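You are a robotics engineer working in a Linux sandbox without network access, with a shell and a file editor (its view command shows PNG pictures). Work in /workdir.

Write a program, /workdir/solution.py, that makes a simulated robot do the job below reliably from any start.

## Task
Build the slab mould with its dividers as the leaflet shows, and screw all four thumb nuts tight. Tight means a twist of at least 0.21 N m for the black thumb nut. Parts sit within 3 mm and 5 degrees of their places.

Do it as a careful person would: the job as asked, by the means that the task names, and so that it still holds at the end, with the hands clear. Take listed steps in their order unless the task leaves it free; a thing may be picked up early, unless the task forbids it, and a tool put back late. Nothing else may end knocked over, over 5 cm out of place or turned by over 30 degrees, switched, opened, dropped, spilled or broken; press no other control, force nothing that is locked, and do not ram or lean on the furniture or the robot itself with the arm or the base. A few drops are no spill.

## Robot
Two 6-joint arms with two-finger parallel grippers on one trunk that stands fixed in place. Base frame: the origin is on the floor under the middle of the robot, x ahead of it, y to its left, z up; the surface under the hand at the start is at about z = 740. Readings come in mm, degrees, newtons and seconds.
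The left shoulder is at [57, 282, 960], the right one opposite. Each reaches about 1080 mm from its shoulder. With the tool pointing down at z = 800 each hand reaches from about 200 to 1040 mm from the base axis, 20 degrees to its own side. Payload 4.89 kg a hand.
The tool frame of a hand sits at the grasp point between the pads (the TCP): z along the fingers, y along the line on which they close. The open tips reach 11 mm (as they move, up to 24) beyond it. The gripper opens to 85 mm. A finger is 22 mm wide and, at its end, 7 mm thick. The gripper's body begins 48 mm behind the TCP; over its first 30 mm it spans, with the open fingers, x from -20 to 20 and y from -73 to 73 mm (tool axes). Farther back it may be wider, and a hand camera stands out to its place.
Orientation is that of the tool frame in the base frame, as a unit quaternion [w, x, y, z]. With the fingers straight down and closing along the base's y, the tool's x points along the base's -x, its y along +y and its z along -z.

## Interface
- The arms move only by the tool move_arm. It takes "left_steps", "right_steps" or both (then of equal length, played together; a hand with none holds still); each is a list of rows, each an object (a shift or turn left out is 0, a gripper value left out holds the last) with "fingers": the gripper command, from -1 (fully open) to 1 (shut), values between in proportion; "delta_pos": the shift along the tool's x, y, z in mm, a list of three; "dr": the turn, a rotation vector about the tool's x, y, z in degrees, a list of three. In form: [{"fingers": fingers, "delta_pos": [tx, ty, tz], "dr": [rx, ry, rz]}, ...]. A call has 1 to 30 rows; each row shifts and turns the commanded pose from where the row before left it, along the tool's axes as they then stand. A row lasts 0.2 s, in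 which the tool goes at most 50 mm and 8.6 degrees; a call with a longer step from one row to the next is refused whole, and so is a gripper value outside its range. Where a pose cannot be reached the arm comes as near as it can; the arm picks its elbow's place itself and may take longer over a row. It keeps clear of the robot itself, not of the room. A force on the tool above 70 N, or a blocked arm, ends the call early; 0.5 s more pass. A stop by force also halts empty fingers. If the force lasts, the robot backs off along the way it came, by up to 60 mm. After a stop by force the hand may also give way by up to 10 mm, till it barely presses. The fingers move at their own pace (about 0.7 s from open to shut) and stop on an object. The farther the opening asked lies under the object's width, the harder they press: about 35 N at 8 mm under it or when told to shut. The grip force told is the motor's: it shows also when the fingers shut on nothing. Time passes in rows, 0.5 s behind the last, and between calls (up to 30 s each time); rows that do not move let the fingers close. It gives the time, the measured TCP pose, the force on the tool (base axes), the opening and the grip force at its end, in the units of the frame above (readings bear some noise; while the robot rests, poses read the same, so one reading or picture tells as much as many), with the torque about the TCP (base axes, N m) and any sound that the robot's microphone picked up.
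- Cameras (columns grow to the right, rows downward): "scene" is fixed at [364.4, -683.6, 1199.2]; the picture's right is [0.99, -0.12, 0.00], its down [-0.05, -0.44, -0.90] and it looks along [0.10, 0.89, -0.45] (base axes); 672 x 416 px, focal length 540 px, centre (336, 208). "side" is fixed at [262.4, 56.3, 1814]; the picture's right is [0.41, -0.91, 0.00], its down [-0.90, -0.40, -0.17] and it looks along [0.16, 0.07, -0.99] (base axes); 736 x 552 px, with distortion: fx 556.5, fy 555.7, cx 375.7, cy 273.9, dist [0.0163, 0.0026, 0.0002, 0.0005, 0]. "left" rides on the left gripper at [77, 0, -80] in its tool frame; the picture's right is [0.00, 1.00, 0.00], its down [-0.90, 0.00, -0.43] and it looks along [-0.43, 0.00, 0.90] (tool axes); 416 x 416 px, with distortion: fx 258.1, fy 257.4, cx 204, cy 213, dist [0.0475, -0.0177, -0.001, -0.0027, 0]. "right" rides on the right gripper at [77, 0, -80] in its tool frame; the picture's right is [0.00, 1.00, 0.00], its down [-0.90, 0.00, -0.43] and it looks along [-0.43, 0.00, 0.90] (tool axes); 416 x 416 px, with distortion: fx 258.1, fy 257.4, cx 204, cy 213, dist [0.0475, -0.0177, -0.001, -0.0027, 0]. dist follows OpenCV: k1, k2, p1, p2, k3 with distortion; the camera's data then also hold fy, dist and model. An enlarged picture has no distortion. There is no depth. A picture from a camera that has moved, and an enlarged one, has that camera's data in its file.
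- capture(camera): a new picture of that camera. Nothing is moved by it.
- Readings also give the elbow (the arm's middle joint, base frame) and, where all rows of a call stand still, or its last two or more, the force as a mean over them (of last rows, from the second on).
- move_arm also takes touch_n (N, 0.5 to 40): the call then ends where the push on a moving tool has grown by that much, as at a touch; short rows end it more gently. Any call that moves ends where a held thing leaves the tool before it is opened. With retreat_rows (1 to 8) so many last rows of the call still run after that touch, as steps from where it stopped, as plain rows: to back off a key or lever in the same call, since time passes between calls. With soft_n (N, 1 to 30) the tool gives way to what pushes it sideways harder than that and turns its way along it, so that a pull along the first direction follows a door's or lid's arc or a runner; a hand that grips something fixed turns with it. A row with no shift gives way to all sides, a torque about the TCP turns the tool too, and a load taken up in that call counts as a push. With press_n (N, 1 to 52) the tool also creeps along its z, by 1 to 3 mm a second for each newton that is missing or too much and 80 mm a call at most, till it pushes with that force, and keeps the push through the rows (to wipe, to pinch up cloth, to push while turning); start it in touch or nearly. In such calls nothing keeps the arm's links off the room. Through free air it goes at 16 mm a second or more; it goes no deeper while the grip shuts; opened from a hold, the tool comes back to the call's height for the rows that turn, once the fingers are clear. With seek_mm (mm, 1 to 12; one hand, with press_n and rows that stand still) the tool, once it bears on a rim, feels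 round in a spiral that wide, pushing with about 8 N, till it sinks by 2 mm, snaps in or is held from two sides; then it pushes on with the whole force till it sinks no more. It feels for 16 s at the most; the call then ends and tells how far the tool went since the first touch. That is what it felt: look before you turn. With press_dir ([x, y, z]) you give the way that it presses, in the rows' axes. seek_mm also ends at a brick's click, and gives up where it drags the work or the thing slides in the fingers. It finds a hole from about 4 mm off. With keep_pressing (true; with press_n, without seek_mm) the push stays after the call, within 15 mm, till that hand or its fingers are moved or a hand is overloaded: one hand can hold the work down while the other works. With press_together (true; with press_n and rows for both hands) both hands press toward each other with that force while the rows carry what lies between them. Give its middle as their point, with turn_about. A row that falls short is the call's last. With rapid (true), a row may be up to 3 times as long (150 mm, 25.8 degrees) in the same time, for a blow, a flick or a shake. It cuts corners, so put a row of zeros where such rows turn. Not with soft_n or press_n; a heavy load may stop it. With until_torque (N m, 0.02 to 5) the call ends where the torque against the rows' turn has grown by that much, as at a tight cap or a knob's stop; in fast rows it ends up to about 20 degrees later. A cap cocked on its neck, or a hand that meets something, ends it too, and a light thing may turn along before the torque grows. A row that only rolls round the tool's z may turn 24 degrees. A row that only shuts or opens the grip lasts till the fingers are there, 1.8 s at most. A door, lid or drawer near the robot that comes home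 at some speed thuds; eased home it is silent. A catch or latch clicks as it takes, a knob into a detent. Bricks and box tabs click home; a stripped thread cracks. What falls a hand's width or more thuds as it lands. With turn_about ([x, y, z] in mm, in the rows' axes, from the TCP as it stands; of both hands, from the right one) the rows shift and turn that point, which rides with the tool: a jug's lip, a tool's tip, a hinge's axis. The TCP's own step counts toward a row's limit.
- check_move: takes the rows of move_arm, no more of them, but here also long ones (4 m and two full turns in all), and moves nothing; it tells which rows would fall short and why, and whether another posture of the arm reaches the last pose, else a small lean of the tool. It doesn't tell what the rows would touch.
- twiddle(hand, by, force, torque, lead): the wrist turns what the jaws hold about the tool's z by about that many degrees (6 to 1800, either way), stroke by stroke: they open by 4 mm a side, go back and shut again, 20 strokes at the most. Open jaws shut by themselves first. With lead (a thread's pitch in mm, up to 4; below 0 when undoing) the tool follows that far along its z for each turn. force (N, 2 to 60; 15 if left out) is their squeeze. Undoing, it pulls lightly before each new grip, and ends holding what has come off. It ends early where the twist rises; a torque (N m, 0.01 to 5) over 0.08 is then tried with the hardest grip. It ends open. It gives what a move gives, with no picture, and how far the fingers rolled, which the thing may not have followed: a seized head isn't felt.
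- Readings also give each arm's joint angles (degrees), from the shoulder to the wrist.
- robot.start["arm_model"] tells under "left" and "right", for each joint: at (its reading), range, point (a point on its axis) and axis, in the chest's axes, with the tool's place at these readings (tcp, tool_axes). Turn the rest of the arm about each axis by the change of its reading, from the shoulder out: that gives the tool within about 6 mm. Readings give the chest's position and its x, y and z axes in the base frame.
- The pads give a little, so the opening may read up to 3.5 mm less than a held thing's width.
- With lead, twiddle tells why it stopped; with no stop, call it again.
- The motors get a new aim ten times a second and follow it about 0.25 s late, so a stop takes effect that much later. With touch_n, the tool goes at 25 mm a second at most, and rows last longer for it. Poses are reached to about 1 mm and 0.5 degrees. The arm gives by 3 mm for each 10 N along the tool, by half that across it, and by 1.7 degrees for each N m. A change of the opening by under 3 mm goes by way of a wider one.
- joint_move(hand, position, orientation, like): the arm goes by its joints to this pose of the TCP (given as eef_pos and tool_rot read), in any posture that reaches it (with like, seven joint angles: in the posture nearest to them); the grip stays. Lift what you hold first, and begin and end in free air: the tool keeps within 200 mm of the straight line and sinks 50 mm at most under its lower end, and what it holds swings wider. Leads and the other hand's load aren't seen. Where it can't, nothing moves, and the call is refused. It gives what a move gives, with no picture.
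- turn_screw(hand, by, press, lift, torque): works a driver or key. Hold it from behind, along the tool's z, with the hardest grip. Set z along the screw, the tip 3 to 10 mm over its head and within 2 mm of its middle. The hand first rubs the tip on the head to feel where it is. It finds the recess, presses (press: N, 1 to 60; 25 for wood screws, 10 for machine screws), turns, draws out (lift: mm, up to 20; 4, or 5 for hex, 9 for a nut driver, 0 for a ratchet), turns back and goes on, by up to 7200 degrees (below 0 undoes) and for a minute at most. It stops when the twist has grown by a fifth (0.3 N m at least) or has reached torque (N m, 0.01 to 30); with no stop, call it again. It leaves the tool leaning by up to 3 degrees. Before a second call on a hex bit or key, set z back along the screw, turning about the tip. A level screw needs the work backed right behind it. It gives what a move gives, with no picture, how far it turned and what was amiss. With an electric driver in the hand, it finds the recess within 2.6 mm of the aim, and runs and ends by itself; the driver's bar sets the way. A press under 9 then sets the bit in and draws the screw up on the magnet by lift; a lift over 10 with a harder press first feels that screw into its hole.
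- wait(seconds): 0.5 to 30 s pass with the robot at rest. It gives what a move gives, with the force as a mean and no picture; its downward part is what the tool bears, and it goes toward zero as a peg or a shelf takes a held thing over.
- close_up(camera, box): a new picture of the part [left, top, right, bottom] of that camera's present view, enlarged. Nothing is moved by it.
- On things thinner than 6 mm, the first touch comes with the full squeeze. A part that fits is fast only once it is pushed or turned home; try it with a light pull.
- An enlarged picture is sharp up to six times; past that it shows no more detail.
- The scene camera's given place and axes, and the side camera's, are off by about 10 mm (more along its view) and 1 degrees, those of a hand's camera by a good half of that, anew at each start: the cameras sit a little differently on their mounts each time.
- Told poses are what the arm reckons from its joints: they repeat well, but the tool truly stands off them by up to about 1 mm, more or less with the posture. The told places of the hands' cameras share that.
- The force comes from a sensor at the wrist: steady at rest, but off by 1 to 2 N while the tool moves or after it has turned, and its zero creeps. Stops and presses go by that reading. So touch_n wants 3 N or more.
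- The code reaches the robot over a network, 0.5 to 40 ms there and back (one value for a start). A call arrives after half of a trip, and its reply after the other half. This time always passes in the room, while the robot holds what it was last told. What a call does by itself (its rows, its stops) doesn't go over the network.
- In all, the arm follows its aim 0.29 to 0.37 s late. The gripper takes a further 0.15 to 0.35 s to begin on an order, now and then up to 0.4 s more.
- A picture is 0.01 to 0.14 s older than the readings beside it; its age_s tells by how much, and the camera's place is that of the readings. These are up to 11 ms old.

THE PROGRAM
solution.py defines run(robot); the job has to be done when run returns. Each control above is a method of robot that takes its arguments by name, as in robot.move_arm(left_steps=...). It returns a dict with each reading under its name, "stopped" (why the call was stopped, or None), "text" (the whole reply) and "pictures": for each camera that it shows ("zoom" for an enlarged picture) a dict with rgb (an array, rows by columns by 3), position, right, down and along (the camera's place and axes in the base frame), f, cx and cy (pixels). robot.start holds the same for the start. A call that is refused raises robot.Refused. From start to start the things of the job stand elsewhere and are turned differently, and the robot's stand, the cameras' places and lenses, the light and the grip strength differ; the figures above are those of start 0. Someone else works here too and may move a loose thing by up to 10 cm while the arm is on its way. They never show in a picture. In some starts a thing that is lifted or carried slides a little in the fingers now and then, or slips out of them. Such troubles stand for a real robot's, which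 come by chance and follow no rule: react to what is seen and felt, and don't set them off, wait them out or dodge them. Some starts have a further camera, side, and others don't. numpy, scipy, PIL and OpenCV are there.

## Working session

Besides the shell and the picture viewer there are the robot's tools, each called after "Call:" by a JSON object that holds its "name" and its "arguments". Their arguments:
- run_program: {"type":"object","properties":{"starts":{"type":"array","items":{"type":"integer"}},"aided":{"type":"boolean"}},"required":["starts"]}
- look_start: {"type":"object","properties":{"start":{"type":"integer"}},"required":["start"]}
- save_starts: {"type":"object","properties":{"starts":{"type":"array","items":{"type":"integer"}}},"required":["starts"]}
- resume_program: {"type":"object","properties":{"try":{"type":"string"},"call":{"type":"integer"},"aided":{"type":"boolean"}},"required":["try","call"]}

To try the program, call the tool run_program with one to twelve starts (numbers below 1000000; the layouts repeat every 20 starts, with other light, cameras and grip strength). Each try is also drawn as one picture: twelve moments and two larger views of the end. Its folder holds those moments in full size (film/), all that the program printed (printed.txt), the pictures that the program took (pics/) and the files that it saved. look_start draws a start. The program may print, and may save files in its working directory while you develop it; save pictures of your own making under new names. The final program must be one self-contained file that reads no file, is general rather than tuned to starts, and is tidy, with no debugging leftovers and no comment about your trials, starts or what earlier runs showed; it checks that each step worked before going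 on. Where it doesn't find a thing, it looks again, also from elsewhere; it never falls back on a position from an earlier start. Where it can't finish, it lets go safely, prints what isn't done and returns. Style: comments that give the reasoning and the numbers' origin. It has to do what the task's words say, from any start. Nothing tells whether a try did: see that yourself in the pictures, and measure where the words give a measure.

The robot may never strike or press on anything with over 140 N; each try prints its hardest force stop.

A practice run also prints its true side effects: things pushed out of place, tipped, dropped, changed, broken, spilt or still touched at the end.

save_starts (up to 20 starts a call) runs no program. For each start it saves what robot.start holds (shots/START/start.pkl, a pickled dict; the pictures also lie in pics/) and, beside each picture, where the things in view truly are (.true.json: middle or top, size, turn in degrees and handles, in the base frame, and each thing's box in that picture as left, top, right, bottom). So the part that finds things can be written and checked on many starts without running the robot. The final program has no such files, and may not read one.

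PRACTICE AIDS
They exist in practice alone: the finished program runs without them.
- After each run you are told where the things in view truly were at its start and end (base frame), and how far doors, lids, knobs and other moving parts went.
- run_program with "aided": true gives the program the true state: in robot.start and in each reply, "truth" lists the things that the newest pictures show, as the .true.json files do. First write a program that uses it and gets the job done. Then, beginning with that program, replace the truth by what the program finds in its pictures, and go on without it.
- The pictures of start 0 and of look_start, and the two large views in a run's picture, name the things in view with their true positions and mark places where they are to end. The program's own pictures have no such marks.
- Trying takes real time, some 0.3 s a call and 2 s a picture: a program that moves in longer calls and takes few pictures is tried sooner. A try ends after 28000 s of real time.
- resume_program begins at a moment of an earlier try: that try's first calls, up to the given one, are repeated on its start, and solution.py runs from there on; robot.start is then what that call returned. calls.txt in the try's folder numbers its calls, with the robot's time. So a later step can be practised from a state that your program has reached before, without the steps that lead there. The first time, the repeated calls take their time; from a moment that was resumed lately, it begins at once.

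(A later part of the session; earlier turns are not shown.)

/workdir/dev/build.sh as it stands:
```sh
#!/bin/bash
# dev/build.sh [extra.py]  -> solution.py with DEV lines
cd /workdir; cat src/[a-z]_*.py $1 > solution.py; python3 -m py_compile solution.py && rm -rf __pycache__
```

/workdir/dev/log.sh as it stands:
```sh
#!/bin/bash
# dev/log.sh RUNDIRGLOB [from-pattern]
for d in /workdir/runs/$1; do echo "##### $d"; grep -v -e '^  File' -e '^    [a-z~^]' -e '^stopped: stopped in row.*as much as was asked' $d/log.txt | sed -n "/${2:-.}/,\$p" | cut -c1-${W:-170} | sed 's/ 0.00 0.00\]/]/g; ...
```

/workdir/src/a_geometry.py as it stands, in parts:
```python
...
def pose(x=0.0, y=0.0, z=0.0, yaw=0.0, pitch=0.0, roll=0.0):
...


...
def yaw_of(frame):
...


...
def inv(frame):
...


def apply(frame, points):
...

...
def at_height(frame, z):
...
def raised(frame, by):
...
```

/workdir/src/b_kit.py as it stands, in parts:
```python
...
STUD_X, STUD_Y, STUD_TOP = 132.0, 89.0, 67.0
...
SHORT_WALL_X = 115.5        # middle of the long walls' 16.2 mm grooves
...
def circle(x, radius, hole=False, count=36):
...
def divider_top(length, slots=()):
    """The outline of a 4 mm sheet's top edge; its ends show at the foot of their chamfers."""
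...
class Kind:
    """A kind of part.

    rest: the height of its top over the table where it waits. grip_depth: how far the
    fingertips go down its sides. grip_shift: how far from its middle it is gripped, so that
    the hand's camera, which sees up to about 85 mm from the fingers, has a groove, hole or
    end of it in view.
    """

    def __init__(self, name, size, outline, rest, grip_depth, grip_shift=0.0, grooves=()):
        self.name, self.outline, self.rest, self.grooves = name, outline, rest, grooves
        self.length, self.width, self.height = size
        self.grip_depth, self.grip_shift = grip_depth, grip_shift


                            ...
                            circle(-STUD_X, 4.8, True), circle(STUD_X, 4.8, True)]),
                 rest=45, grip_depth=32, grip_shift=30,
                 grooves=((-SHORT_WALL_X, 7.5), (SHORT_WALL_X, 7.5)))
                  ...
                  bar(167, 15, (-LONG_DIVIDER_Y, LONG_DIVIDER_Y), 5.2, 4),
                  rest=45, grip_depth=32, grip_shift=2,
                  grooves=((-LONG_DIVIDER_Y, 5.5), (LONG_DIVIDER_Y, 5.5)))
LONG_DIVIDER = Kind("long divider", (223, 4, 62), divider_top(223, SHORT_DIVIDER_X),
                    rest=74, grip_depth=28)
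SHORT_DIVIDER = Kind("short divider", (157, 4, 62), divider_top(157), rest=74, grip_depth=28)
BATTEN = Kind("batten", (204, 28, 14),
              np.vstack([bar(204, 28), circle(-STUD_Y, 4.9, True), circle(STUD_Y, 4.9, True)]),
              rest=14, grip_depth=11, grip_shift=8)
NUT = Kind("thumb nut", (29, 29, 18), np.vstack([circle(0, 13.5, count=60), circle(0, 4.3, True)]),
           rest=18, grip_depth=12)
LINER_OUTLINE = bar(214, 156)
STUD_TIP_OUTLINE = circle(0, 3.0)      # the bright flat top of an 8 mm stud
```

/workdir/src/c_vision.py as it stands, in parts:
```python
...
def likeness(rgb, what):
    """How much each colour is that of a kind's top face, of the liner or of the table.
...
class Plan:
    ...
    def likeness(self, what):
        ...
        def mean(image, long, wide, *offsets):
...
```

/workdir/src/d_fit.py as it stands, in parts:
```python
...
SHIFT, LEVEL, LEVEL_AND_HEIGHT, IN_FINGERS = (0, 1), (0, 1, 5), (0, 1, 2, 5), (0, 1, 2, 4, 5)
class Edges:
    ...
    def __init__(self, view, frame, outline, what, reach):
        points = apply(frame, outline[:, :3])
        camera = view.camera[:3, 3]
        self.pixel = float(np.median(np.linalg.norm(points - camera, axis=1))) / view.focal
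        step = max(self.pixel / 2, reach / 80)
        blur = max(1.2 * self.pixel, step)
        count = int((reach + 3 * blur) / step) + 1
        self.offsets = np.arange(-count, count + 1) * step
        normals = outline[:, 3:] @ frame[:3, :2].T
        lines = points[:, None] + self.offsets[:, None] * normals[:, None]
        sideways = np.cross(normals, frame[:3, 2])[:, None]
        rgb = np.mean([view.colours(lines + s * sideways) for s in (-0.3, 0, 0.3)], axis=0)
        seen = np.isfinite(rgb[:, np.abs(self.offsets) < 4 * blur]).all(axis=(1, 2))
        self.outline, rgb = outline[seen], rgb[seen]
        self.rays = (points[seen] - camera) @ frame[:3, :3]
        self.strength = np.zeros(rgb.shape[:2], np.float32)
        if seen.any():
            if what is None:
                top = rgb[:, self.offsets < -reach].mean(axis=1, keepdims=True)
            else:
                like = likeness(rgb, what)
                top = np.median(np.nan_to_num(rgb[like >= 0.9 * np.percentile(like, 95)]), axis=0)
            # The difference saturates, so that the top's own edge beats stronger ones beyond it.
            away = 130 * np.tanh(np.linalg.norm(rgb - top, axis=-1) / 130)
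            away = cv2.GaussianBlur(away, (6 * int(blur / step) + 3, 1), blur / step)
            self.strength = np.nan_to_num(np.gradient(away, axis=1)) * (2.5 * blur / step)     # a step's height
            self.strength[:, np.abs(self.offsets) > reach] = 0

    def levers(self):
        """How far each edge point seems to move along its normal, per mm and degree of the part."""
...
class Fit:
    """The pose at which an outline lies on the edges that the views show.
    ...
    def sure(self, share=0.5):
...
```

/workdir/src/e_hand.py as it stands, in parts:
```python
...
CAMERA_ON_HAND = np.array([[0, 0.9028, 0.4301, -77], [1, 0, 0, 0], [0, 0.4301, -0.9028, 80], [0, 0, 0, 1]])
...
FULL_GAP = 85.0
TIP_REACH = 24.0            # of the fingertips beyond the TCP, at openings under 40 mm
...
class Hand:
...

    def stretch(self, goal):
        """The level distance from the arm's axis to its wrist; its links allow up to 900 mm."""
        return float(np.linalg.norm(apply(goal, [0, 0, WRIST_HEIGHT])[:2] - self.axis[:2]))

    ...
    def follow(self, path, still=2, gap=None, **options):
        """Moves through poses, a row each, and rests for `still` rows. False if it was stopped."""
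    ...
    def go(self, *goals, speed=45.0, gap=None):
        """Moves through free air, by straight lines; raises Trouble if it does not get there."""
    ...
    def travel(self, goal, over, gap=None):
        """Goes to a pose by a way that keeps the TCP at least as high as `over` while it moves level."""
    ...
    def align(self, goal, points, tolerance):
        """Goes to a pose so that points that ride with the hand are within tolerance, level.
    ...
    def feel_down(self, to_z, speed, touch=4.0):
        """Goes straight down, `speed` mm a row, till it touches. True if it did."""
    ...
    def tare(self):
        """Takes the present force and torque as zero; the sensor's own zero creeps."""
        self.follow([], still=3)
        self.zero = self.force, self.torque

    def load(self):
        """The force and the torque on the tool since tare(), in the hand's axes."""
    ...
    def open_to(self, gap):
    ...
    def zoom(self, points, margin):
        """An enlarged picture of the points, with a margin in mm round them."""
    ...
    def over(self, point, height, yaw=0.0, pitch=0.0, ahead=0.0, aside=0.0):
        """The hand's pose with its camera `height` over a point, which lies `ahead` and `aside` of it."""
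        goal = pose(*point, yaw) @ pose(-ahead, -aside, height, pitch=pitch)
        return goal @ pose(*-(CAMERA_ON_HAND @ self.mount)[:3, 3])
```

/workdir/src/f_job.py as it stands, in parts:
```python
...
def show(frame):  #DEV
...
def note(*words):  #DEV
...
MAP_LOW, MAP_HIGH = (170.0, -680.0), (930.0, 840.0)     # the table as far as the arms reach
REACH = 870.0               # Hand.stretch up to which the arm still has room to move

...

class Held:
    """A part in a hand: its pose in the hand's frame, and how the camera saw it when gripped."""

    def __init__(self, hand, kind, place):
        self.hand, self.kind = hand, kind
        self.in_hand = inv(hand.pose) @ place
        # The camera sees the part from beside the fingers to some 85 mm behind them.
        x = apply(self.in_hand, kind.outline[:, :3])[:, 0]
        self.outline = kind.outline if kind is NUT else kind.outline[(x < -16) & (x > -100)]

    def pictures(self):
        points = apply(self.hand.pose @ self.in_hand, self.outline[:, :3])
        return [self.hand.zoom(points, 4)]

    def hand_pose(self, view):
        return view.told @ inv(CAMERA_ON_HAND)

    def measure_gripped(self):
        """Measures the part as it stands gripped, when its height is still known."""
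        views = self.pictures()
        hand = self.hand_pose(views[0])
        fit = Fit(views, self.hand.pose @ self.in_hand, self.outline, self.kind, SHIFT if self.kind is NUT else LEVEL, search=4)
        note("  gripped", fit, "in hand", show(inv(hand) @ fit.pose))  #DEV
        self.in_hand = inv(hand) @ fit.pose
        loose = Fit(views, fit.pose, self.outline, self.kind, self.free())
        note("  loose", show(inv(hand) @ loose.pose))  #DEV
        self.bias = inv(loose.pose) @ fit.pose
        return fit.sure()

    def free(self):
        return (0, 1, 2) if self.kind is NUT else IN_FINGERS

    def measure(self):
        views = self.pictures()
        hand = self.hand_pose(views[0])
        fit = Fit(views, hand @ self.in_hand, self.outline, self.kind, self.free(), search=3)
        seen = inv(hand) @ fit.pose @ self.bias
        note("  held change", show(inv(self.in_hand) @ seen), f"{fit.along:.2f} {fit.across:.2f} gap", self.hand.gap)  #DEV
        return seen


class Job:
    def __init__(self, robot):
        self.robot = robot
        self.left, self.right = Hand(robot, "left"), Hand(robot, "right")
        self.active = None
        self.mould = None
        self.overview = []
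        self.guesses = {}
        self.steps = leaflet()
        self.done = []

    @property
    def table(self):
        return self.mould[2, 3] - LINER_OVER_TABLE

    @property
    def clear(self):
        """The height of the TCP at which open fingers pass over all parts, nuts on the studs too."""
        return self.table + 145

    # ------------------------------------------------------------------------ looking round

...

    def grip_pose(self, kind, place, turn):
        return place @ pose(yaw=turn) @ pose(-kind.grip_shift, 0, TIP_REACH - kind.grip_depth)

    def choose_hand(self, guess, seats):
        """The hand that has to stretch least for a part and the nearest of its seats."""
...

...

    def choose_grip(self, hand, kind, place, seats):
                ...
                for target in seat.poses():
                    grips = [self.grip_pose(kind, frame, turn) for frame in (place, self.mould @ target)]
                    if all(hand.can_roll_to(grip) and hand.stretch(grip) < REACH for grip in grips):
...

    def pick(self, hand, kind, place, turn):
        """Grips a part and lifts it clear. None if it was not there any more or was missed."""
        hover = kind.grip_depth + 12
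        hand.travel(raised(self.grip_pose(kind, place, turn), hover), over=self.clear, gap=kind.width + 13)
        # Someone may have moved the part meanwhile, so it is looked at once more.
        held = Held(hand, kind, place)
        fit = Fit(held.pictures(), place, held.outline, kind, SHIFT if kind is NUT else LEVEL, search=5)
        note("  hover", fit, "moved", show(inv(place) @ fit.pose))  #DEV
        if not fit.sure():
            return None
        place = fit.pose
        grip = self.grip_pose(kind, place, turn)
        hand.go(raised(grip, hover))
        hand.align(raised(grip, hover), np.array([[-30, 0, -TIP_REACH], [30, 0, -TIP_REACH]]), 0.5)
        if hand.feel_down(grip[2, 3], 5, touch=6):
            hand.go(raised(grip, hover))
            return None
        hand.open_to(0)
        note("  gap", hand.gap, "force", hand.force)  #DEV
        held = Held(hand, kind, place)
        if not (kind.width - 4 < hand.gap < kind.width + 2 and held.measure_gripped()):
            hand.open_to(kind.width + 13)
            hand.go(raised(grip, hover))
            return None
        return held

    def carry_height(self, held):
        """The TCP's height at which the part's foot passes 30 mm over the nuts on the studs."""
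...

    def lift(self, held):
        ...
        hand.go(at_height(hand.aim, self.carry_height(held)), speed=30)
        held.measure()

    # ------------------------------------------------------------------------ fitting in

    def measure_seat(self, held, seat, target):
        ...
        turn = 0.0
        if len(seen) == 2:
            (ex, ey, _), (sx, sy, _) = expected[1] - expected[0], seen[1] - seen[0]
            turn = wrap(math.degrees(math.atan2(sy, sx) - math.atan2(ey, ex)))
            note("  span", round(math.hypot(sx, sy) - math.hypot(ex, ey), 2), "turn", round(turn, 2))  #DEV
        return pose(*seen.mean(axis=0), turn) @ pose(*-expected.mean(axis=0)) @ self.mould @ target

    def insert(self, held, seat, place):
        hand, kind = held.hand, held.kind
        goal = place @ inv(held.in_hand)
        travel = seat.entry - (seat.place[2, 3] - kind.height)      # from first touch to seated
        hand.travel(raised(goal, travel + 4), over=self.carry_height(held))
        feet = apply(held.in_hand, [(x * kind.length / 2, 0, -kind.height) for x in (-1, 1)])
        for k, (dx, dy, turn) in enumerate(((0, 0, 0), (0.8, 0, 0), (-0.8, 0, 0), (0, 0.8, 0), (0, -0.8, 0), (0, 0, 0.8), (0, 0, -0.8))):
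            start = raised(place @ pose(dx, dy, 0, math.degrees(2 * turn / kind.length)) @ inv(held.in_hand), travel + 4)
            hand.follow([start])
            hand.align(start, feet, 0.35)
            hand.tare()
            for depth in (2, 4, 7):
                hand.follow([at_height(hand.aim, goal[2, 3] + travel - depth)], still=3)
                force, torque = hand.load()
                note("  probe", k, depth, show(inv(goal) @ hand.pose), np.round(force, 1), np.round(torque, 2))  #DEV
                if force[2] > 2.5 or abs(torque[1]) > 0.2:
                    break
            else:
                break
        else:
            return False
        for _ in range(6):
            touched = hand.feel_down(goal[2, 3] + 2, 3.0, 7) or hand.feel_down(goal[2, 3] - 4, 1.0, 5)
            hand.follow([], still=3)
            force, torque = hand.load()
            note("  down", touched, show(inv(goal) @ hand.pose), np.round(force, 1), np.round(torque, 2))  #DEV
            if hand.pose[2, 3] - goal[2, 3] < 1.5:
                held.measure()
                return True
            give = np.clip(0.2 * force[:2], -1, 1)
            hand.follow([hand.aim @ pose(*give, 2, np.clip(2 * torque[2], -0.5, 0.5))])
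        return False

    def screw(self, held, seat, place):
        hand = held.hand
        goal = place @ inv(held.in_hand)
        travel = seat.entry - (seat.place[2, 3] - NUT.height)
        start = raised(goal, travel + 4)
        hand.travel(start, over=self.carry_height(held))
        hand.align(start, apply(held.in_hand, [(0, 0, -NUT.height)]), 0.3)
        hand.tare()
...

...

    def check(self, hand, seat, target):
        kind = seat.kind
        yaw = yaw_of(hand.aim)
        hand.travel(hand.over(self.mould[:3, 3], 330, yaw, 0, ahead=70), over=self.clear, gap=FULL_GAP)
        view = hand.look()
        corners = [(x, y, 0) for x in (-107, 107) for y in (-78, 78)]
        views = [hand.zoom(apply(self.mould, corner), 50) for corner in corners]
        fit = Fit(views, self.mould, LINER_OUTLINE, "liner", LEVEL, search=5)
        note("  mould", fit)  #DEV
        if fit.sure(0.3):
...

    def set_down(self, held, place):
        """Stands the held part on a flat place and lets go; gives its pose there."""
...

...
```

```bash
cd /workdir && python3 - <<'E'
s=open('src/d_fit.py').read()
old=s[s.index("            if what is None:\n"):s.index("            away = cv2.GaussianBlur")]
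new='''            if what is None:
                own = rgb[:, self.offsets < -reach].mean(axis=1, keepdims=True)
            else:
                like = likeness(rgb, what)
                own = np.median(np.nan_to_num(rgb[like >= 0.9 * np.percentile(like, 95)]), axis=0)
            # The difference saturates, so that the top's own edge beats stronger ones beyond it.
            away = 130 * np.tanh(np.linalg.norm(rgb - own, axis=-1) / 130)
            if reach < 2:       # the foot of a chamfer is the outermost edge instead
                beyond = rgb[:, self.offsets > reach].mean(axis=1, keepdims=True)
                chamfered = self.outline[:, 2] < 0
                away[chamfered] = -80 * np.tanh(np.linalg.norm(rgb - beyond, axis=-1) / 80)[chamfered]
'''
s=s.replace(old,new)
open('src/d_fit.py','w').write(s)

s=open('src/b_kit.py').read()
s=s.replace('''fingertips go down its sides. grip_shift: how far from its middle it is gripped, so that
    the hand's camera, which sees up to about 85 mm from the fingers, has a groove, hole or
    end of it in view.''','''fingertips go down its sides. landmark: how far from its middle the spot lies that the
    hand's camera stands over when it is gripped. That is a groove or hole, or 8 mm short of an
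    end: seen from straight above, these tell its place whatever its exact height.''')
s=s.replace("grip_shift=0.0","landmark=0.0").replace("self.grip_depth, self.grip_shift = grip_depth, grip_shift","self.grip_depth, self.landmark = grip_depth, landmark")
s=s.replace("grip_shift=30","landmark=SHORT_WALL_X").replace("grip_shift=2,","landmark=75.5,").replace("grip_shift=8","landmark=STUD_Y")
s=s.replace("rest=74, grip_depth=28)\nSHORT","rest=74, grip_depth=28, landmark=103.5)\nSHORT").replace('divider_top(157), rest=74, grip_depth=28)','divider_top(157),\n                     rest=74, grip_depth=28, landmark=70.5)')
s=s.replace("STUD_TIP_OUTLINE = circle(0, 3.0)      # the bright flat top of an 8 mm stud\n","")
open('src/b_kit.py','w').write(s)

s=open('src/e_hand.py').read()
s=s.replace('''        """Takes the present force and torque as zero; the sensor's own zero creeps."""
        self.follow([], still=3)
''','''        """Takes the force and torque in free air as zero.

        After a turn of the wrist the sensor reads up to 6 N off, until a call that feels for a
        touch; so such a call comes first.
        """
        self.follow([raised(self.aim, 0.2)], still=0, touch_n=20)
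        self.follow([], still=3)
''')
s=s.replace('''    def stretch(self, goal):''','''    @property
    def lens(self):
        """The camera's place in the hand's frame."""
        return (CAMERA_ON_HAND @ self.mount)[:3, 3]

    def stretch(self, goal):''')
s=s.replace("return goal @ pose(*-(CAMERA_ON_HAND @ self.mount)[:3, 3])","return goal @ pose(*-self.lens)")
open('src/e_hand.py','w').write(s)

s=open('src/f_job.py').read()
a=s.index('class Held:'); b=s.index('class Job:')
s=s[:a]+'''class Held:
    """A part in a hand, or about to be: its pose in the hand's frame."""

    def __init__(self, hand, kind, place):
        self.hand, self.kind, self.origin = hand, kind, place
        self.in_hand = inv(hand.pose) @ place
        # The camera sees the part from beside the fingers to a little behind itself. Of the
        # edges across the part, only those below the camera are taken.
        x = apply(self.in_hand, kind.outline[:, :3])[:, 0] - hand.lens[0]
        limit = np.where(np.abs(kind.outline[:, 4]) > 0.99, -hand.lens[0] - 16, 15)
        self.outline = kind.outline if kind is NUT else kind.outline[(x > -15) & (x < limit)]
        self.far = kind.outline[(x > 15) & (x < 62) & (np.abs(kind.outline[:, 3]) > 0.99)]  #DEV

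    def sight(self, search):
        """The fit of the part's outline in a new picture, and its pose in the hand by that."""
        view = self.hand.zoom(apply(self.hand.pose @ self.in_hand, self.outline[:, :3]), 8)
        hand = view.told @ inv(CAMERA_ON_HAND)      # a picture tells its pose with more digits
        fit = Fit([view], hand @ self.in_hand, self.outline, self.kind, SHIFT if self.kind is NUT else LEVEL, search)
        far = ""  #DEV
        if len(self.far):  #DEV
            far = "far %.2f" % (inv(fit.pose) @ Fit([view], fit.pose, self.far, self.kind, (0,), reach=2.5).pose)[0, 3]  #DEV
        note("  sight", show(inv(self.in_hand) @ inv(hand) @ fit.pose), f"{fit.along:.2f} {fit.across:.2f} g {getattr(fit, 'growth', 0):.2f}", far, "gap", self.hand.gap)  #DEV
        return fit, inv(hand) @ fit.pose

    def measure(self):
        fit, in_hand = self.sight(3)
        if fit.sure() and self.kind is not NUT:
            self.in_hand = in_hand
        return fit.sure()


'''+s[b:]
a=s.index('    def grip_pose(self'); b=s.index('    def choose_hand(self')
s=s[:a]+'''    def grip_pose(self, hand, kind, place, turn):
        shift = 0 if kind is NUT else kind.landmark + hand.lens[0]
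        return place @ pose(yaw=turn) @ pose(-shift, 0, TIP_REACH - kind.grip_depth)

'''+s[b:]
s=s.replace("self.grip_pose(kind, frame, turn)","self.grip_pose(hand, kind, frame, turn)")
a=s.index('    def pick(self'); b=s.index('    def carry_height(self')
s=s[:a]+'''    def pick(self, hand, kind, place, turn):
        """Grips a part. None if it was not there any more or was missed."""
        hover, gap = kind.grip_depth + 12, kind.width + 13
        above = raised(self.grip_pose(hand, kind, place, turn), hover)
        # Someone may have moved the part meanwhile, so it is looked at once more, from straight above.
        hand.travel(above @ pose(-hand.lens[0] if kind is NUT else 0), over=self.clear, gap=gap)
        fit, _ = Held(hand, kind, place).sight(5)
        if not fit.sure():
            return None
        grip = self.grip_pose(hand, kind, fit.pose, turn)
        hand.go(raised(grip, hover))
        hand.align(raised(grip, hover), np.array([[-30, 0, -TIP_REACH], [30, 0, -TIP_REACH]]), 0.5)
        if hand.feel_down(grip[2, 3], 5, touch=6):
            hand.go(raised(grip, hover))
            return None
        hand.open_to(0)
        held = Held(hand, kind, fit.pose)
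        held.in_hand[1, 3] = 0      # the fingers centre it
        if not (kind.width - 4 < hand.gap < kind.width + 2 and held.measure()):
            hand.open_to(gap)
            hand.go(raised(grip, hover))
            return None
        note("  in hand", show(held.in_hand))  #DEV
        return held

'''+s[b:]
s=s.replace('''        if len(seen) == 2:
''','''        if np.linalg.norm(expected[-1] - expected[0]) > 100:
''')
s=s.replace('''        return pose(*seen.mean(axis=0), turn) @ pose(*-expected.mean(axis=0)) @ self.mould @ target
''','''        self.mould = pose(*seen.mean(axis=0), turn) @ pose(*-expected.mean(axis=0)) @ self.mould
        return self.mould @ target
''')
a=s.index('    def insert(self'); b=s.index('    def screw(self')
s=s[:a]+'''    def insert(self, held, seat, place):
        """Lowers the part into its seat by feel. True if it went all the way."""
        hand, kind = held.hand, held.kind
        goal = place @ inv(held.in_hand)
        entry = seat.entry - (seat.place[2, 3] - kind.height)       # from first touch to seated
        hand.travel(raised(goal, entry + 5), over=self.carry_height(held))
        hand.tare()
        feet = apply(held.in_hand, [(x * kind.length / 2, 0, -kind.height) for x in (-1, 1)])
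        hand.align(raised(goal, entry + 5), feet, 0.35)
        hand.tare()
        centre, height, block, shifts = goal, entry, math.inf, None
        aim = centre
        for _ in range(60):
            # Step by step over the guides' mouths and the studs' shoulders, then in one go.
            if height > entry - 16:
                height = max(height - 2.5, -3)
                hand.follow([at_height(aim, goal[2, 3] + height)], still=3)
            else:
                if not hand.feel_down(goal[2, 3] + 2, 3.0, 6):
                    hand.feel_down(goal[2, 3] - 4, 1.0, 5)
                hand.follow([], still=3)
            height = hand.pose[2, 3] - goal[2, 3]
            force, torque = hand.load()
            note("  down", show(inv(goal) @ hand.pose), np.round(force, 1), np.round(torque, 2))  #DEV
            if height < 1.5:
                return True
            blocked = force[2] > 2.0 or abs(torque[1]) > 0.25 or hand.reply["stopped"] or height <= entry - 16 and 0
            if np.linalg.norm(force[:2]) > 1.2 or abs(torque[2]) > 0.12:
                # It rubs or rides on a chamfer: give way by what the arm's springiness has stored.
                give = np.clip(0.3 * force[:2], -0.9, 0.9)
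                aim = centre = aim @ pose(*give, 0, np.clip(1.7 * torque[2], -0.4, 0.4))
                height += 2.5 * blocked
            elif blocked:
                if height < block - 3:
                    block, centre = height, aim
                    shifts = ((x, y, math.degrees(2 * swing / kind.length)) for x, y, swing in SEARCH)
                x, y, turn = next(shifts, (None,) * 3)
                if x is None:
                    return False
                note("  shift", x, y, round(turn, 2))  #DEV
                aim = centre @ held.in_hand @ pose(x, y, 0, turn) @ inv(held.in_hand)
                height += 3
                hand.follow([at_height(hand.aim, goal[2, 3] + height), at_height(aim, goal[2, 3] + height)])
                height -= 2.5
        return False

'''+s[b:]
s=s.replace("REACH = 870.0 ","SEARCH = [(r * x, r * y, r * swing) for r in (0.8, 1.5) for x, y, swing in\n          ((1, 0, 0), (-1, 0, 0), (0, 1, 0), (0, -1, 0), (0, 0, 1), (0, 0, -1), (1, 1, 0), (-1, -1, 0), (1, -1, 0), (-1, 1, 0))]\nREACH = 870.0 ")
a=s.index('    def check(self'); b=s.index('    def set_down(self')
s=s[:a]+'''    def check(self, hand, seat, target):
        kind, place = seat.kind, self.mould @ target
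        hand.travel(hand.over(place[:3, 3], 260, yaw_of(hand.aim), 10, ahead=20), over=self.clear, gap=FULL_GAP)
        ends = [(x * kind.length / 2, 0, 0) for x in (-1, 0, 1)]
        views = [hand.zoom(apply(place, ends[k:k + 2]), kind.width / 2 + 8) for k in (0, 1)]
        fit = Fit(views, place, kind.outline, kind, LEVEL, search=4)
        note("  placed", show(inv(place) @ fit.pose), f"{fit.along:.2f} {fit.across:.2f}")  #DEV

'''+s[b:]
s=s.replace('''        held.measure()
        if kind is NUT:
            self.screw''','''        held.sight(3)
        if kind is NUT:
            self.screw''')
s=s.replace('''        held.measure()
        for _ in range(4):''','''        held.sight(3)
        for _ in range(4):''')
open('src/f_job.py','w').write(s)
E
dev/build.sh dev/harness.py; echo '{"resume":"/workdir/runs/012_start2/state_403.pkl"}' > dev/cfg.json
```

```text
(no output)
```

Call:
{"name": "resume_program", "arguments": {"try": "012_start2", "call": 403}}

```text
start 2: the program ran to its end; ended at 656 s after 141 calls; force stops 0; side effects: slab cross is still touched; picture: runs/015_start2/film.png
truly, at the start (base frame, mm): mould base middle [633.0, 91.0, 782.0], turned -99.0 degrees; long mould wall middle [697.0, 396.0, 762.0], turned 179.0 degrees; short mould wall middle [612.0, 304.0, 762.0], turned -86.0 degrees; long divider middle [648.0, -265.0, 783.0], turned -7.0 degrees; dark batten middle [469.0, 195.0, 747.0], turned -4.0 degrees; long mould wall middle [712.0, 520.0, 762.0], turned -9.0 degrees; short mould wall middle [465.0, 449.0, 762.0], turned 160.0 degrees; long divider middle [644.0, -301.0, 783.0], turned -7.0 degrees; dark batten middle [411.0, 236.0, 747.0], turned 179.0 degrees; short divider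 middle [665.0, -122.0, 783.0], turned -7.0 degrees; short divider middle [661.0, -158.0, 783.0], turned -7.0 degrees; short divider middle [657.0, -194.0, 783.0], turned -7.0 degrees; short divider middle [653.0, -229.0, 783.0], turned -7.0 degrees; black thumb nut middle [450.0, -150.0, 749.0], turned 72.0 degrees; black thumb nut middle [426.0, -88.0, 749.0], turned -149.0 degrees; black thumb nut middle [428.0, -7.0, 749.0], turned 115.0 degrees
truly, at the end (base frame, mm): mould base middle [633.0, 91.0, 782.0], turned -99.0 degrees; long mould wall middle [546.0, 105.0, 779.0], turned -99.0 degrees; short mould wall middle [652.0, 206.0, 779.0], turned -99.0 degrees; long divider middle [607.0, 96.0, 788.0], turned 81.0 degrees; dark batten middle [469.0, 195.0, 747.0], turned -4.0 degrees; long mould wall middle [721.0, 78.0, 779.0], turned 81.0 degrees; short mould wall middle [616.0, -23.0, 779.0], turned 81.0 degrees; long divider middle [660.0, 87.0, 788.0], turned 81.0 degrees; dark batten middle [411.0, 236.0, 747.0], turned 179.0 degrees; short divider middle [620.0, 27.0, 823.0], turned -9.0 degrees; short divider middle [661.0, -158.0, 783.0], turned -7.0 degrees; short divider middle [657.0, -193.0, 783.0], turned -7.0 degrees; short divider middle [653.0, -229.0, 783.0], turned -7.0 degrees; black thumb nut middle [450.0, -150.0, 749.0], turned 72.0 degrees; black thumb nut middle [426.0, -88.0, 749.0], turned -149.0 degrees; black thumb nut middle [428.0, -7.0, 749.0], turned 115.0 degrees
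 line 1183, in work
    self.place_one(seats)
    ~~~~~~~~~~~~~~^^^^^^^
  File "solution.py", line 1242, in _wrapped
    return _place_one(self, *a)
  File "solution.py", line 1172, in place_one
    raise Trouble("not in")
<run_path>.Trouble: not in
```

```bash
cd /workdir && W=260 dev/log.sh '015_start*' 
```

```text
##### /workdir/runs/015_start2
#### saved at call 404 done 6 t 485.8
guesses short divider [(0.77, '[664.00 -120.00 815.39 | 173.00]'), (0.71, '[658.00 -156.00 815.39 | 173.00]'), (0.7, '[652.00 -230.00 815.39 | 173.00]'), (0.57, '[652.00 -192.00 815.39 | 173.00]')]
inspect short divider [664.00 -120.00 815.39 | 173.00] -> [663.50 -122.00 815.39 | 173.00]
  fits [666.42 -121.61 815.39 | 173.28] al 0.50 ac 1.00 g -0.07
== short divider 1 right t 492.8
  sight [0.18 -0.08 -0.00 | 0.03] 1.00 0.95 g 0.54  gap 16.8
  align 1 0.38
  sight [-0.03 -0.83 0.00 | -0.06] 1.00 0.89 g 0.32  gap 3.9
  in hand [-4.28 0.83 4.96 | 179.98 0.33 -0.27]
  sight [-0.13 -0.08 0.00 | 0.05] 1.00 0.90 g 0.45  gap 3.9
  guide [659.56 88.85 820.39 | 81.17] al 0.56 ac 0.66 g -0.04
  guide off [-0.94  1.78  0.  ]
  guide [606.41 96.77 820.39 | 81.17] al 0.50 ac 0.66 g -0.04
  guide off [-0.68  1.45  0.  ]
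  sight [2.00 0.71 -0.00 | -0.14] 1.00 0.95 g -0.15  gap 3.9
  align 3 0.47
  down [-0.58 0.04 59.49 | -0.09 -0.13 -0.09] [-0.7 -0.2  0.7] [ 0.03 -0.1   0.01]
  down [-0.48 0.17 57.30 | -0.09 -0.13 -0.09] [-0.6 -0.1  1. ] [ 0.01 -0.08  0.01]
  down [-0.44 -0.02 55.09 | -0.09 -0.13 -0.09] [ 0.   0.  -0.1] [-0.    0.03  0.03]
  down [-0.66 0.16 53.09 | -0.09 -0.13 -0.09] [-0.2  0.4  0.7] [-0.04  0.01  0.02]
  down [-0.53 0.09 50.99 | -0.09 -0.13 -0.09] [-0.2  0.1  0.8] [ 0.   -0.01 -0.  ]
  down [-0.32 0.13 48.70 | -0.09 -0.13 -0.09] [-0.1 -0.   0.2] [0.01 0.02 0.  ]
  down [-0.41 0.12 46.80 | -0.09 -0.13 -0.09] [-0.1 -0.   0.4] [-0.    0.01  0.  ]
  down [-0.47 -0.08 45.19 | 0.03 0.32 -0.24] [-0.5 -0.5  2.9] [0.   0.1  0.03]
  shift 0.8 0.0 0.0
  down [-0.65 -0.10 41.89 | -0.09 -0.13 -0.09] [ 0.2 -0.3  0.3] [0.03 0.05 0.02]
  down [-0.69 -0.18 35.39 | -0.09 0.34 -0.01] [0.2 0.1 0.2] [-0.    0.02  0.02]
  down [-0.40 -0.03 34.29 | -0.09 0.22 0.00] [-0.1 -0.   0.9] [ 0.02 -0.03  0.  ]
  down [-0.73 0.12 34.39 | -0.09 0.22 0.00] [-0.3  0.2  0.7] [-0.03 -0.08 -0.  ]
  down [-0.77 -0.29 34.39 | -0.09 0.22 0.00] [0.4 0.7 0.8] [-0.09  0.05  0.02]
  down [-0.49 -0.15 34.29 | -0.09 0.22 0.00] [-0.3 -0.9  1.2] [ 0.14 -0.06  0.01]
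  down [-0.82 0.00 34.39 | -0.09 0.22 0.00] [ 0.  -0.2  1. ] [ 0.02 -0.01  0.01]
  down [-0.52 0.05 34.29 | -0.09 0.22 0.00] [ 0.4 -0.2  0.9] [0.03 0.04 0.01]
  down [-1.17 -0.35 34.59 | -0.09 0.22 0.00] [-0.5 -0.1  0.7] [ 0.02 -0.08  0.01]
  down [-0.77 -0.29 34.59 | -0.09 0.22 0.00] [0.3 0.2 0.8] [-0.03  0.02  0.02]
  down [-0.62 0.03 34.59 | -0.09 0.22 0.00] [ 0.1 -0.2  1.1] [0.02 0.   0.  ]
  down [-0.83 0.10 34.69 | -0.09 0.22 0.00] [ 0.3 -0.3  0.8] [0.02 0.02 0.01]
  down [-0.97 -0.32 34.59 | -0.09 0.22 0.00] [ 0.1 -0.3  0.2] [0.03 0.02 0.02]
  down [-1.27 -0.37 34.69 | -0.09 0.22 0.00] [-0.1  0.1  1. ] [ 0.01 -0.06 -0.  ]
  down [-0.87 -0.31 34.59 | -0.09 0.22 0.00] [-0.1 -0.2  0.4] [ 0.03 -0.02 -0.01]
  down [-0.67 -0.28 34.59 | -0.09 0.22 0.00] [-0.1 -0.3  1.4] [ 0.04 -0.01  0.01]
  down [-0.49 -0.15 34.59 | -0.09 0.22 0.00] [-0.   0.1  0.9] [-0.01 -0.01  0.01]
  down [-0.59 -0.16 34.59 | -0.09 0.22 0.00] [-0.1 -0.3  1.2] [ 0.05 -0.03  0.01]
  down [-1.01 -0.03 34.59 | -0.09 0.22 0.00] [0.2 0.  1. ] [-0.01 -0.    0.01]
  down [-0.62 0.03 34.49 | -0.09 0.22 0.00] [ 0.3 -0.1  1.1] [-0.    0.02  0.02]
  down [-0.77 -0.29 34.49 | -0.09 0.22 0.00] [-0.5 -0.7  0.5] [ 0.1  -0.07  0.01]
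  down [-0.67 -0.28 34.49 | -0.09 0.22 0.00] [-0.1  0.4  1.1] [-0.04 -0.02 -0.01]
  down [-1.01 -0.03 34.59 | -0.09 0.22 0.00] [ 0.3 -0.7  1. ] [0.1  0.03 0.02]
  down [-0.62 0.03 34.49 | -0.09 0.22 0.00] [-0.2  0.3  0.6] [-0.03 -0.04  0.01]
  down [-1.49 -0.20 34.69 | -0.09 0.22 0.00] [-0.1 -0.2  1.4] [-0.01 -0.05 -0.  ]
  down [-1.20 -0.16 34.59 | -0.09 0.22 0.00] [-0.1  0.1  0.7] [-0.01 -0.02  0.01]
  down [-1.05 0.17 34.49 | -0.09 0.22 0.00] [-0.2 -0.2  0.9] [ 0.04 -0.04  0.01]
  down [-0.98 -0.22 34.49 | -0.09 0.22 0.00] [ 0.6 -0.   0.9] [0.01 0.07 0.  ]
  down [-0.69 -0.18 34.49 | -0.09 0.22 0.00] [-0.5 -0.3  0.8] [ 0.03 -0.09  0.02]
  down [-0.60 -0.06 34.39 | -0.09 0.22 0.00] [0.2 0.  1.3] [0.01 0.01 0.01]
  down [-1.03 0.07 34.49 | -0.09 0.22 0.00] [ 0.2 -0.5  0.7] [ 0.06 -0.    0.01]
  down [-0.73 0.12 34.39 | -0.09 0.22 0.00] [-0.  -0.4  0.9] [ 0.06 -0.03  0.  ]
  down [-0.88 -0.21 34.39 | -0.09 0.22 0.00] [0.2 0.5 0.7] [-0.06  0.    0.02]
  down [-0.59 -0.16 34.39 | -0.09 0.22 0.00] [-0.1  0.1  1.2] [-0.01 -0.03  0.02]
  down [-1.01 -0.03 34.49 | -0.09 0.22 0.00] [ 0.4 -0.2  0.9] [0.01 0.04 0.  ]
  down [-0.72 0.02 34.39 | -0.09 0.22 0.00] [ 0.3 -0.4  0.5] [0.06 0.02 0.01]
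  down [-0.67 -0.28 34.39 | -0.09 0.22 0.00] [-0.5  0.   1.5] [ 0.04 -0.11 -0.01]
  down [-1.00 -0.13 34.39 | -0.09 0.22 0.00] [ 0.5 -0.   0.3] [-0.01  0.05  0.02]
  down [-0.70 -0.08 34.39 | -0.09 0.22 0.00] [-0.5 -0.2  1.2] [ 0.01 -0.06  0.01]
  down [-1.74 -0.55 34.48 | -0.09 0.22 0.00] [0.3 0.5 0.4] [ 0.02 -0.02  0.  ]
  down [-1.35 -0.48 34.49 | -0.09 0.22 0.00] [ 0.3 -0.1  1.4] [0.02 0.02 0.  ]
  down [-0.97 -0.32 34.49 | -0.09 0.22 0.00] [-0.2 -0.7  0.7] [ 0.1  -0.05  0.01]
  down [-0.77 -0.29 34.49 | -0.09 0.22 0.00] [-0.  -0.4  1.3] [ 0.05 -0.02  0.02]
  down [-0.67 -0.28 34.39 | -0.09 0.22 0.00] [-0.   0.1  0.8] [-0.01 -0.02  0.01]
  down [-0.90 -0.11 34.39 | -0.09 0.22 0.00] [-0.2 -0.   0.6] [-0.   -0.06 -0.  ]
  down [-0.70 -0.08 34.39 | -0.09 0.22 0.00] [ 0.2 -0.1  1. ] [-0.    0.02  0.01]
  down [-1.73 -0.64 34.48 | -0.09 0.22 0.00] [0.5 0.2 1.3] [0.01 0.03 0.01]
  down [-1.33 -0.58 34.49 | -0.09 0.22 0.00] [ 0.4 -0.   1.2] [0.01 0.04 0.  ]
  down [-1.17 -0.35 34.39 | -0.09 0.22 0.00] [-0.5 -0.2  0.9] [ 0.03 -0.08  0.02]
  down [-0.98 -0.22 34.39 | -0.09 0.22 0.00] [-0.1 -0.2  0.9] [ 0.05 -0.03  0.01]
  down [-0.78 -0.19 34.29 | -0.09 0.22 0.00] [ 0.2 -0.2  0.8] [0.02 0.01 0.01]
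  down [-0.67 -0.28 34.49 | -0.09 0.22 0.00] [0.1 0.  1.2] [ 0.01 -0.02  0.  ]
Traceback (most recent call last):
<run_path>.Trouble: not in
```

```bash
cd /workdir && wc -l src/*.py dev/* && cat dev/cfg.json
```

```text
   79 src/a_geometry.py
   89 src/b_kit.py
  189 src/c_vision.py
  182 src/d_fit.py
  174 src/e_hand.py
  477 src/f_job.py
    3 dev/build.sh
   48 dev/calib.py
    1 dev/cfg.json
   39 dev/cols.py
   48 dev/explib.py
   68 dev/harness.py
    3 dev/log.sh
   31 dev/meas.py
   14 dev/mont.py
   28 dev/off.py
    9 dev/ramp.py
   10 dev/summ.py
   12 dev/t_survey.py
   11 dev/tile.py
   25 dev/x_play.py
   18 dev/x_side.py
   21 dev/x_tri.py
 1579 total
{"resume":"/workdir/runs/012_start2/state_403.pkl"}
```

```bash
cd /workdir && cat src/a_geometry.py src/b_kit.py
```

```text
"""Builds the slab mould as its leaflet shows and screws the four thumb nuts tight.

Order of the leaflet: long walls over the studs (grooves inward), short walls into those
grooves (their own grooves inward), long dividers (slots up), short dividers (slots down),
battens over the studs, thumb nuts.

The fits have about a millimetre of play, so all is measured with the hand cameras. Each is
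first calibrated on the base's purple liner. A part is then measured in the fingers and its
seat on the mould with the same camera, so that the errors that remain mostly cancel.

Lengths are in mm, angles in degrees. A pose is a 4 x 4 matrix. A part's frame has its origin
in the middle of its top face, x along it and z up; grooves open toward +y.
"""
import itertools
import math

import cv2
import numpy as np
from scipy.optimize import least_squares
from scipy.spatial.transform import Rotation


class Trouble(Exception):
    """A step did not work; the caller may try it another way."""


# ---------------------------------------------------------------------------- geometry

def pose(x=0.0, y=0.0, z=0.0, yaw=0.0, pitch=0.0, roll=0.0):
    frame = np.eye(4)
    frame[:3, :3] = Rotation.from_euler("ZYX", [yaw, pitch, roll], degrees=True).as_matrix()
    frame[:3, 3] = x, y, z
    return frame


def angles(frame):
    """Yaw, pitch and roll, as pose() takes them."""
    return Rotation.from_matrix(frame[:3, :3]).as_euler("ZYX", degrees=True)


def yaw_of(frame):
    return math.degrees(math.atan2(frame[1, 0], frame[0, 0]))


def wrap(angle, period=360.0):
    return (angle + period / 2) % period - period / 2


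def inv(frame):
    return np.linalg.inv(frame)


def apply(frame, points):
    return np.asarray(points, float) @ frame[:3, :3].T + frame[:3, 3]


def nudge(step):
    """The pose for a shift (mm) and a rotation vector (degrees), given as six numbers."""
    frame = np.eye(4)
    frame[:3, :3] = Rotation.from_rotvec(step[3:], degrees=True).as_matrix()
    frame[:3, 3] = step[:3]
    return frame


def at_height(frame, z):
    frame = frame.copy()
    frame[2, 3] = z
    return frame


def raised(frame, by):
    return at_height(frame, frame[2, 3] + by)


def apart(a, b):
    """The level distance between two poses."""
    return float(np.linalg.norm(a[:2, 3] - b[:2, 3]))


# ---------------------------------------------------------------------------- the kit
# Sizes are as measured in close-ups of the parts. The mould's frame has its origin in the
# middle of the liner's surface, x along the long walls and z up.

LINER_OVER_TABLE = 17.0
STUD_X, STUD_Y, STUD_TOP = 132.0, 89.0, 67.0
WALL_TOP = 45.0
SHORT_WALL_X = 115.5        # middle of the long walls' 16.2 mm grooves
LONG_DIVIDER_Y = 27.0       # middle of the short walls' 5.2 mm grooves
SHORT_DIVIDER_X = (-66.0, -22.0, 22.0, 66.0)    # the long dividers' 5.2 mm slots
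DIVIDER_TOP = 62.0
CHAMFER = 1.2               # on the dividers' corners and slot mouths


def edge(start, end, z=0.0):
    """Rows of (x, y, z, outward normal x, y) along an edge that has the part on its left.

    Short edges get as many as 8 points, since they alone fix a part's place along its length.
    """
    start, end = np.array(start, float), np.array(end, float)
    length = np.linalg.norm(end - start)
    way = (end - start) / length
    margin = min(1.5, 0.3 * length)     # corners are rounded
    steps = np.linspace(margin, length - margin, max(8, int(length / 1.5)))
    return np.array([[*(start + s * way), z, way[1], -way[0]] for s in steps])


def circle(x, radius, hole=False, count=36):
    turn = np.linspace(0, 2 * math.pi, count, endpoint=False)
    rim = np.c_[np.cos(turn), np.sin(turn)]
    return np.c_[rim * radius + [x, 0], np.zeros(count), -rim if hole else rim]


def bar(length, width, notches=(), notch_width=0.0, notch_depth=0.0):
    """The outline of a rectangle with notches in its +y side."""
    x, y = length / 2, width / 2
    corners = [(-x, y), (-x, -y), (x, -y), (x, y)]
    for middle in sorted(notches, reverse=True):
        right, left = middle + notch_width / 2, middle - notch_width / 2
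        corners += [(right, y), (right, y - notch_depth), (left, y - notch_depth), (left, y)]
    return np.vstack([edge(a, b) for a, b in zip(corners, corners[1:] + corners[:1])])


def divider_top(length, slots=()):
    """The outline of a 4 mm sheet's top edge; its ends show at the foot of their chamfers."""
    cuts = [-length / 2] + [s + side * 2.6 for s in slots for side in (-1, 1)] + [length / 2]
    edges = []
    for a, b in zip(cuts[::2], cuts[1::2]):
        edges += [edge((a, -2), (b, -2)), edge((b, -2), (b, 2), -CHAMFER),
                  edge((b, 2), (a, 2)), edge((a, 2), (a, -2), -CHAMFER)]
    return np.vstack(edges)


class Kind:
    """A kind of part.

    rest: the height of its top over the table where it waits. grip_depth: how far the
    fingertips go down its sides. landmark: how far from its middle the spot lies that the
    hand's camera stands over when it is gripped. That is a groove or hole, or 8 mm short of an
    end: seen from straight above, these tell its place whatever its exact height.
    """

    def __init__(self, name, size, outline, rest, grip_depth, landmark=0.0, grooves=()):
        self.name, self.outline, self.rest, self.grooves = name, outline, rest, grooves
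        self.length, self.width, self.height = size
        self.grip_depth, self.landmark = grip_depth, landmark


LONG_WALL = Kind("long wall", (292, 20, 45),
                 np.vstack([bar(292, 20, (-SHORT_WALL_X, SHORT_WALL_X), 16.2, 5),
                            circle(-STUD_X, 4.8, True), circle(STUD_X, 4.8, True)]),
                 rest=45, grip_depth=32, landmark=SHORT_WALL_X,
                 grooves=((-SHORT_WALL_X, 7.5), (SHORT_WALL_X, 7.5)))
SHORT_WALL = Kind("short wall", (167, 15, 45),
                  bar(167, 15, (-LONG_DIVIDER_Y, LONG_DIVIDER_Y), 5.2, 4),
                  rest=45, grip_depth=32, landmark=75.5,
                  grooves=((-LONG_DIVIDER_Y, 5.5), (LONG_DIVIDER_Y, 5.5)))
LONG_DIVIDER = Kind("long divider", (223, 4, 62), divider_top(223, SHORT_DIVIDER_X),
                    rest=74, grip_depth=28, landmark=103.5)
SHORT_DIVIDER = Kind("short divider", (157, 4, 62), divider_top(157),
                     rest=74, grip_depth=28, landmark=70.5)
BATTEN = Kind("batten", (204, 28, 14),
              np.vstack([bar(204, 28), circle(-STUD_Y, 4.9, True), circle(STUD_Y, 4.9, True)]),
              rest=14, grip_depth=11, landmark=STUD_Y)
NUT = Kind("thumb nut", (29, 29, 18), np.vstack([circle(0, 13.5, count=60), circle(0, 4.3, True)]),
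           rest=18, grip_depth=12)
LINER_OUTLINE = bar(214, 156)
```

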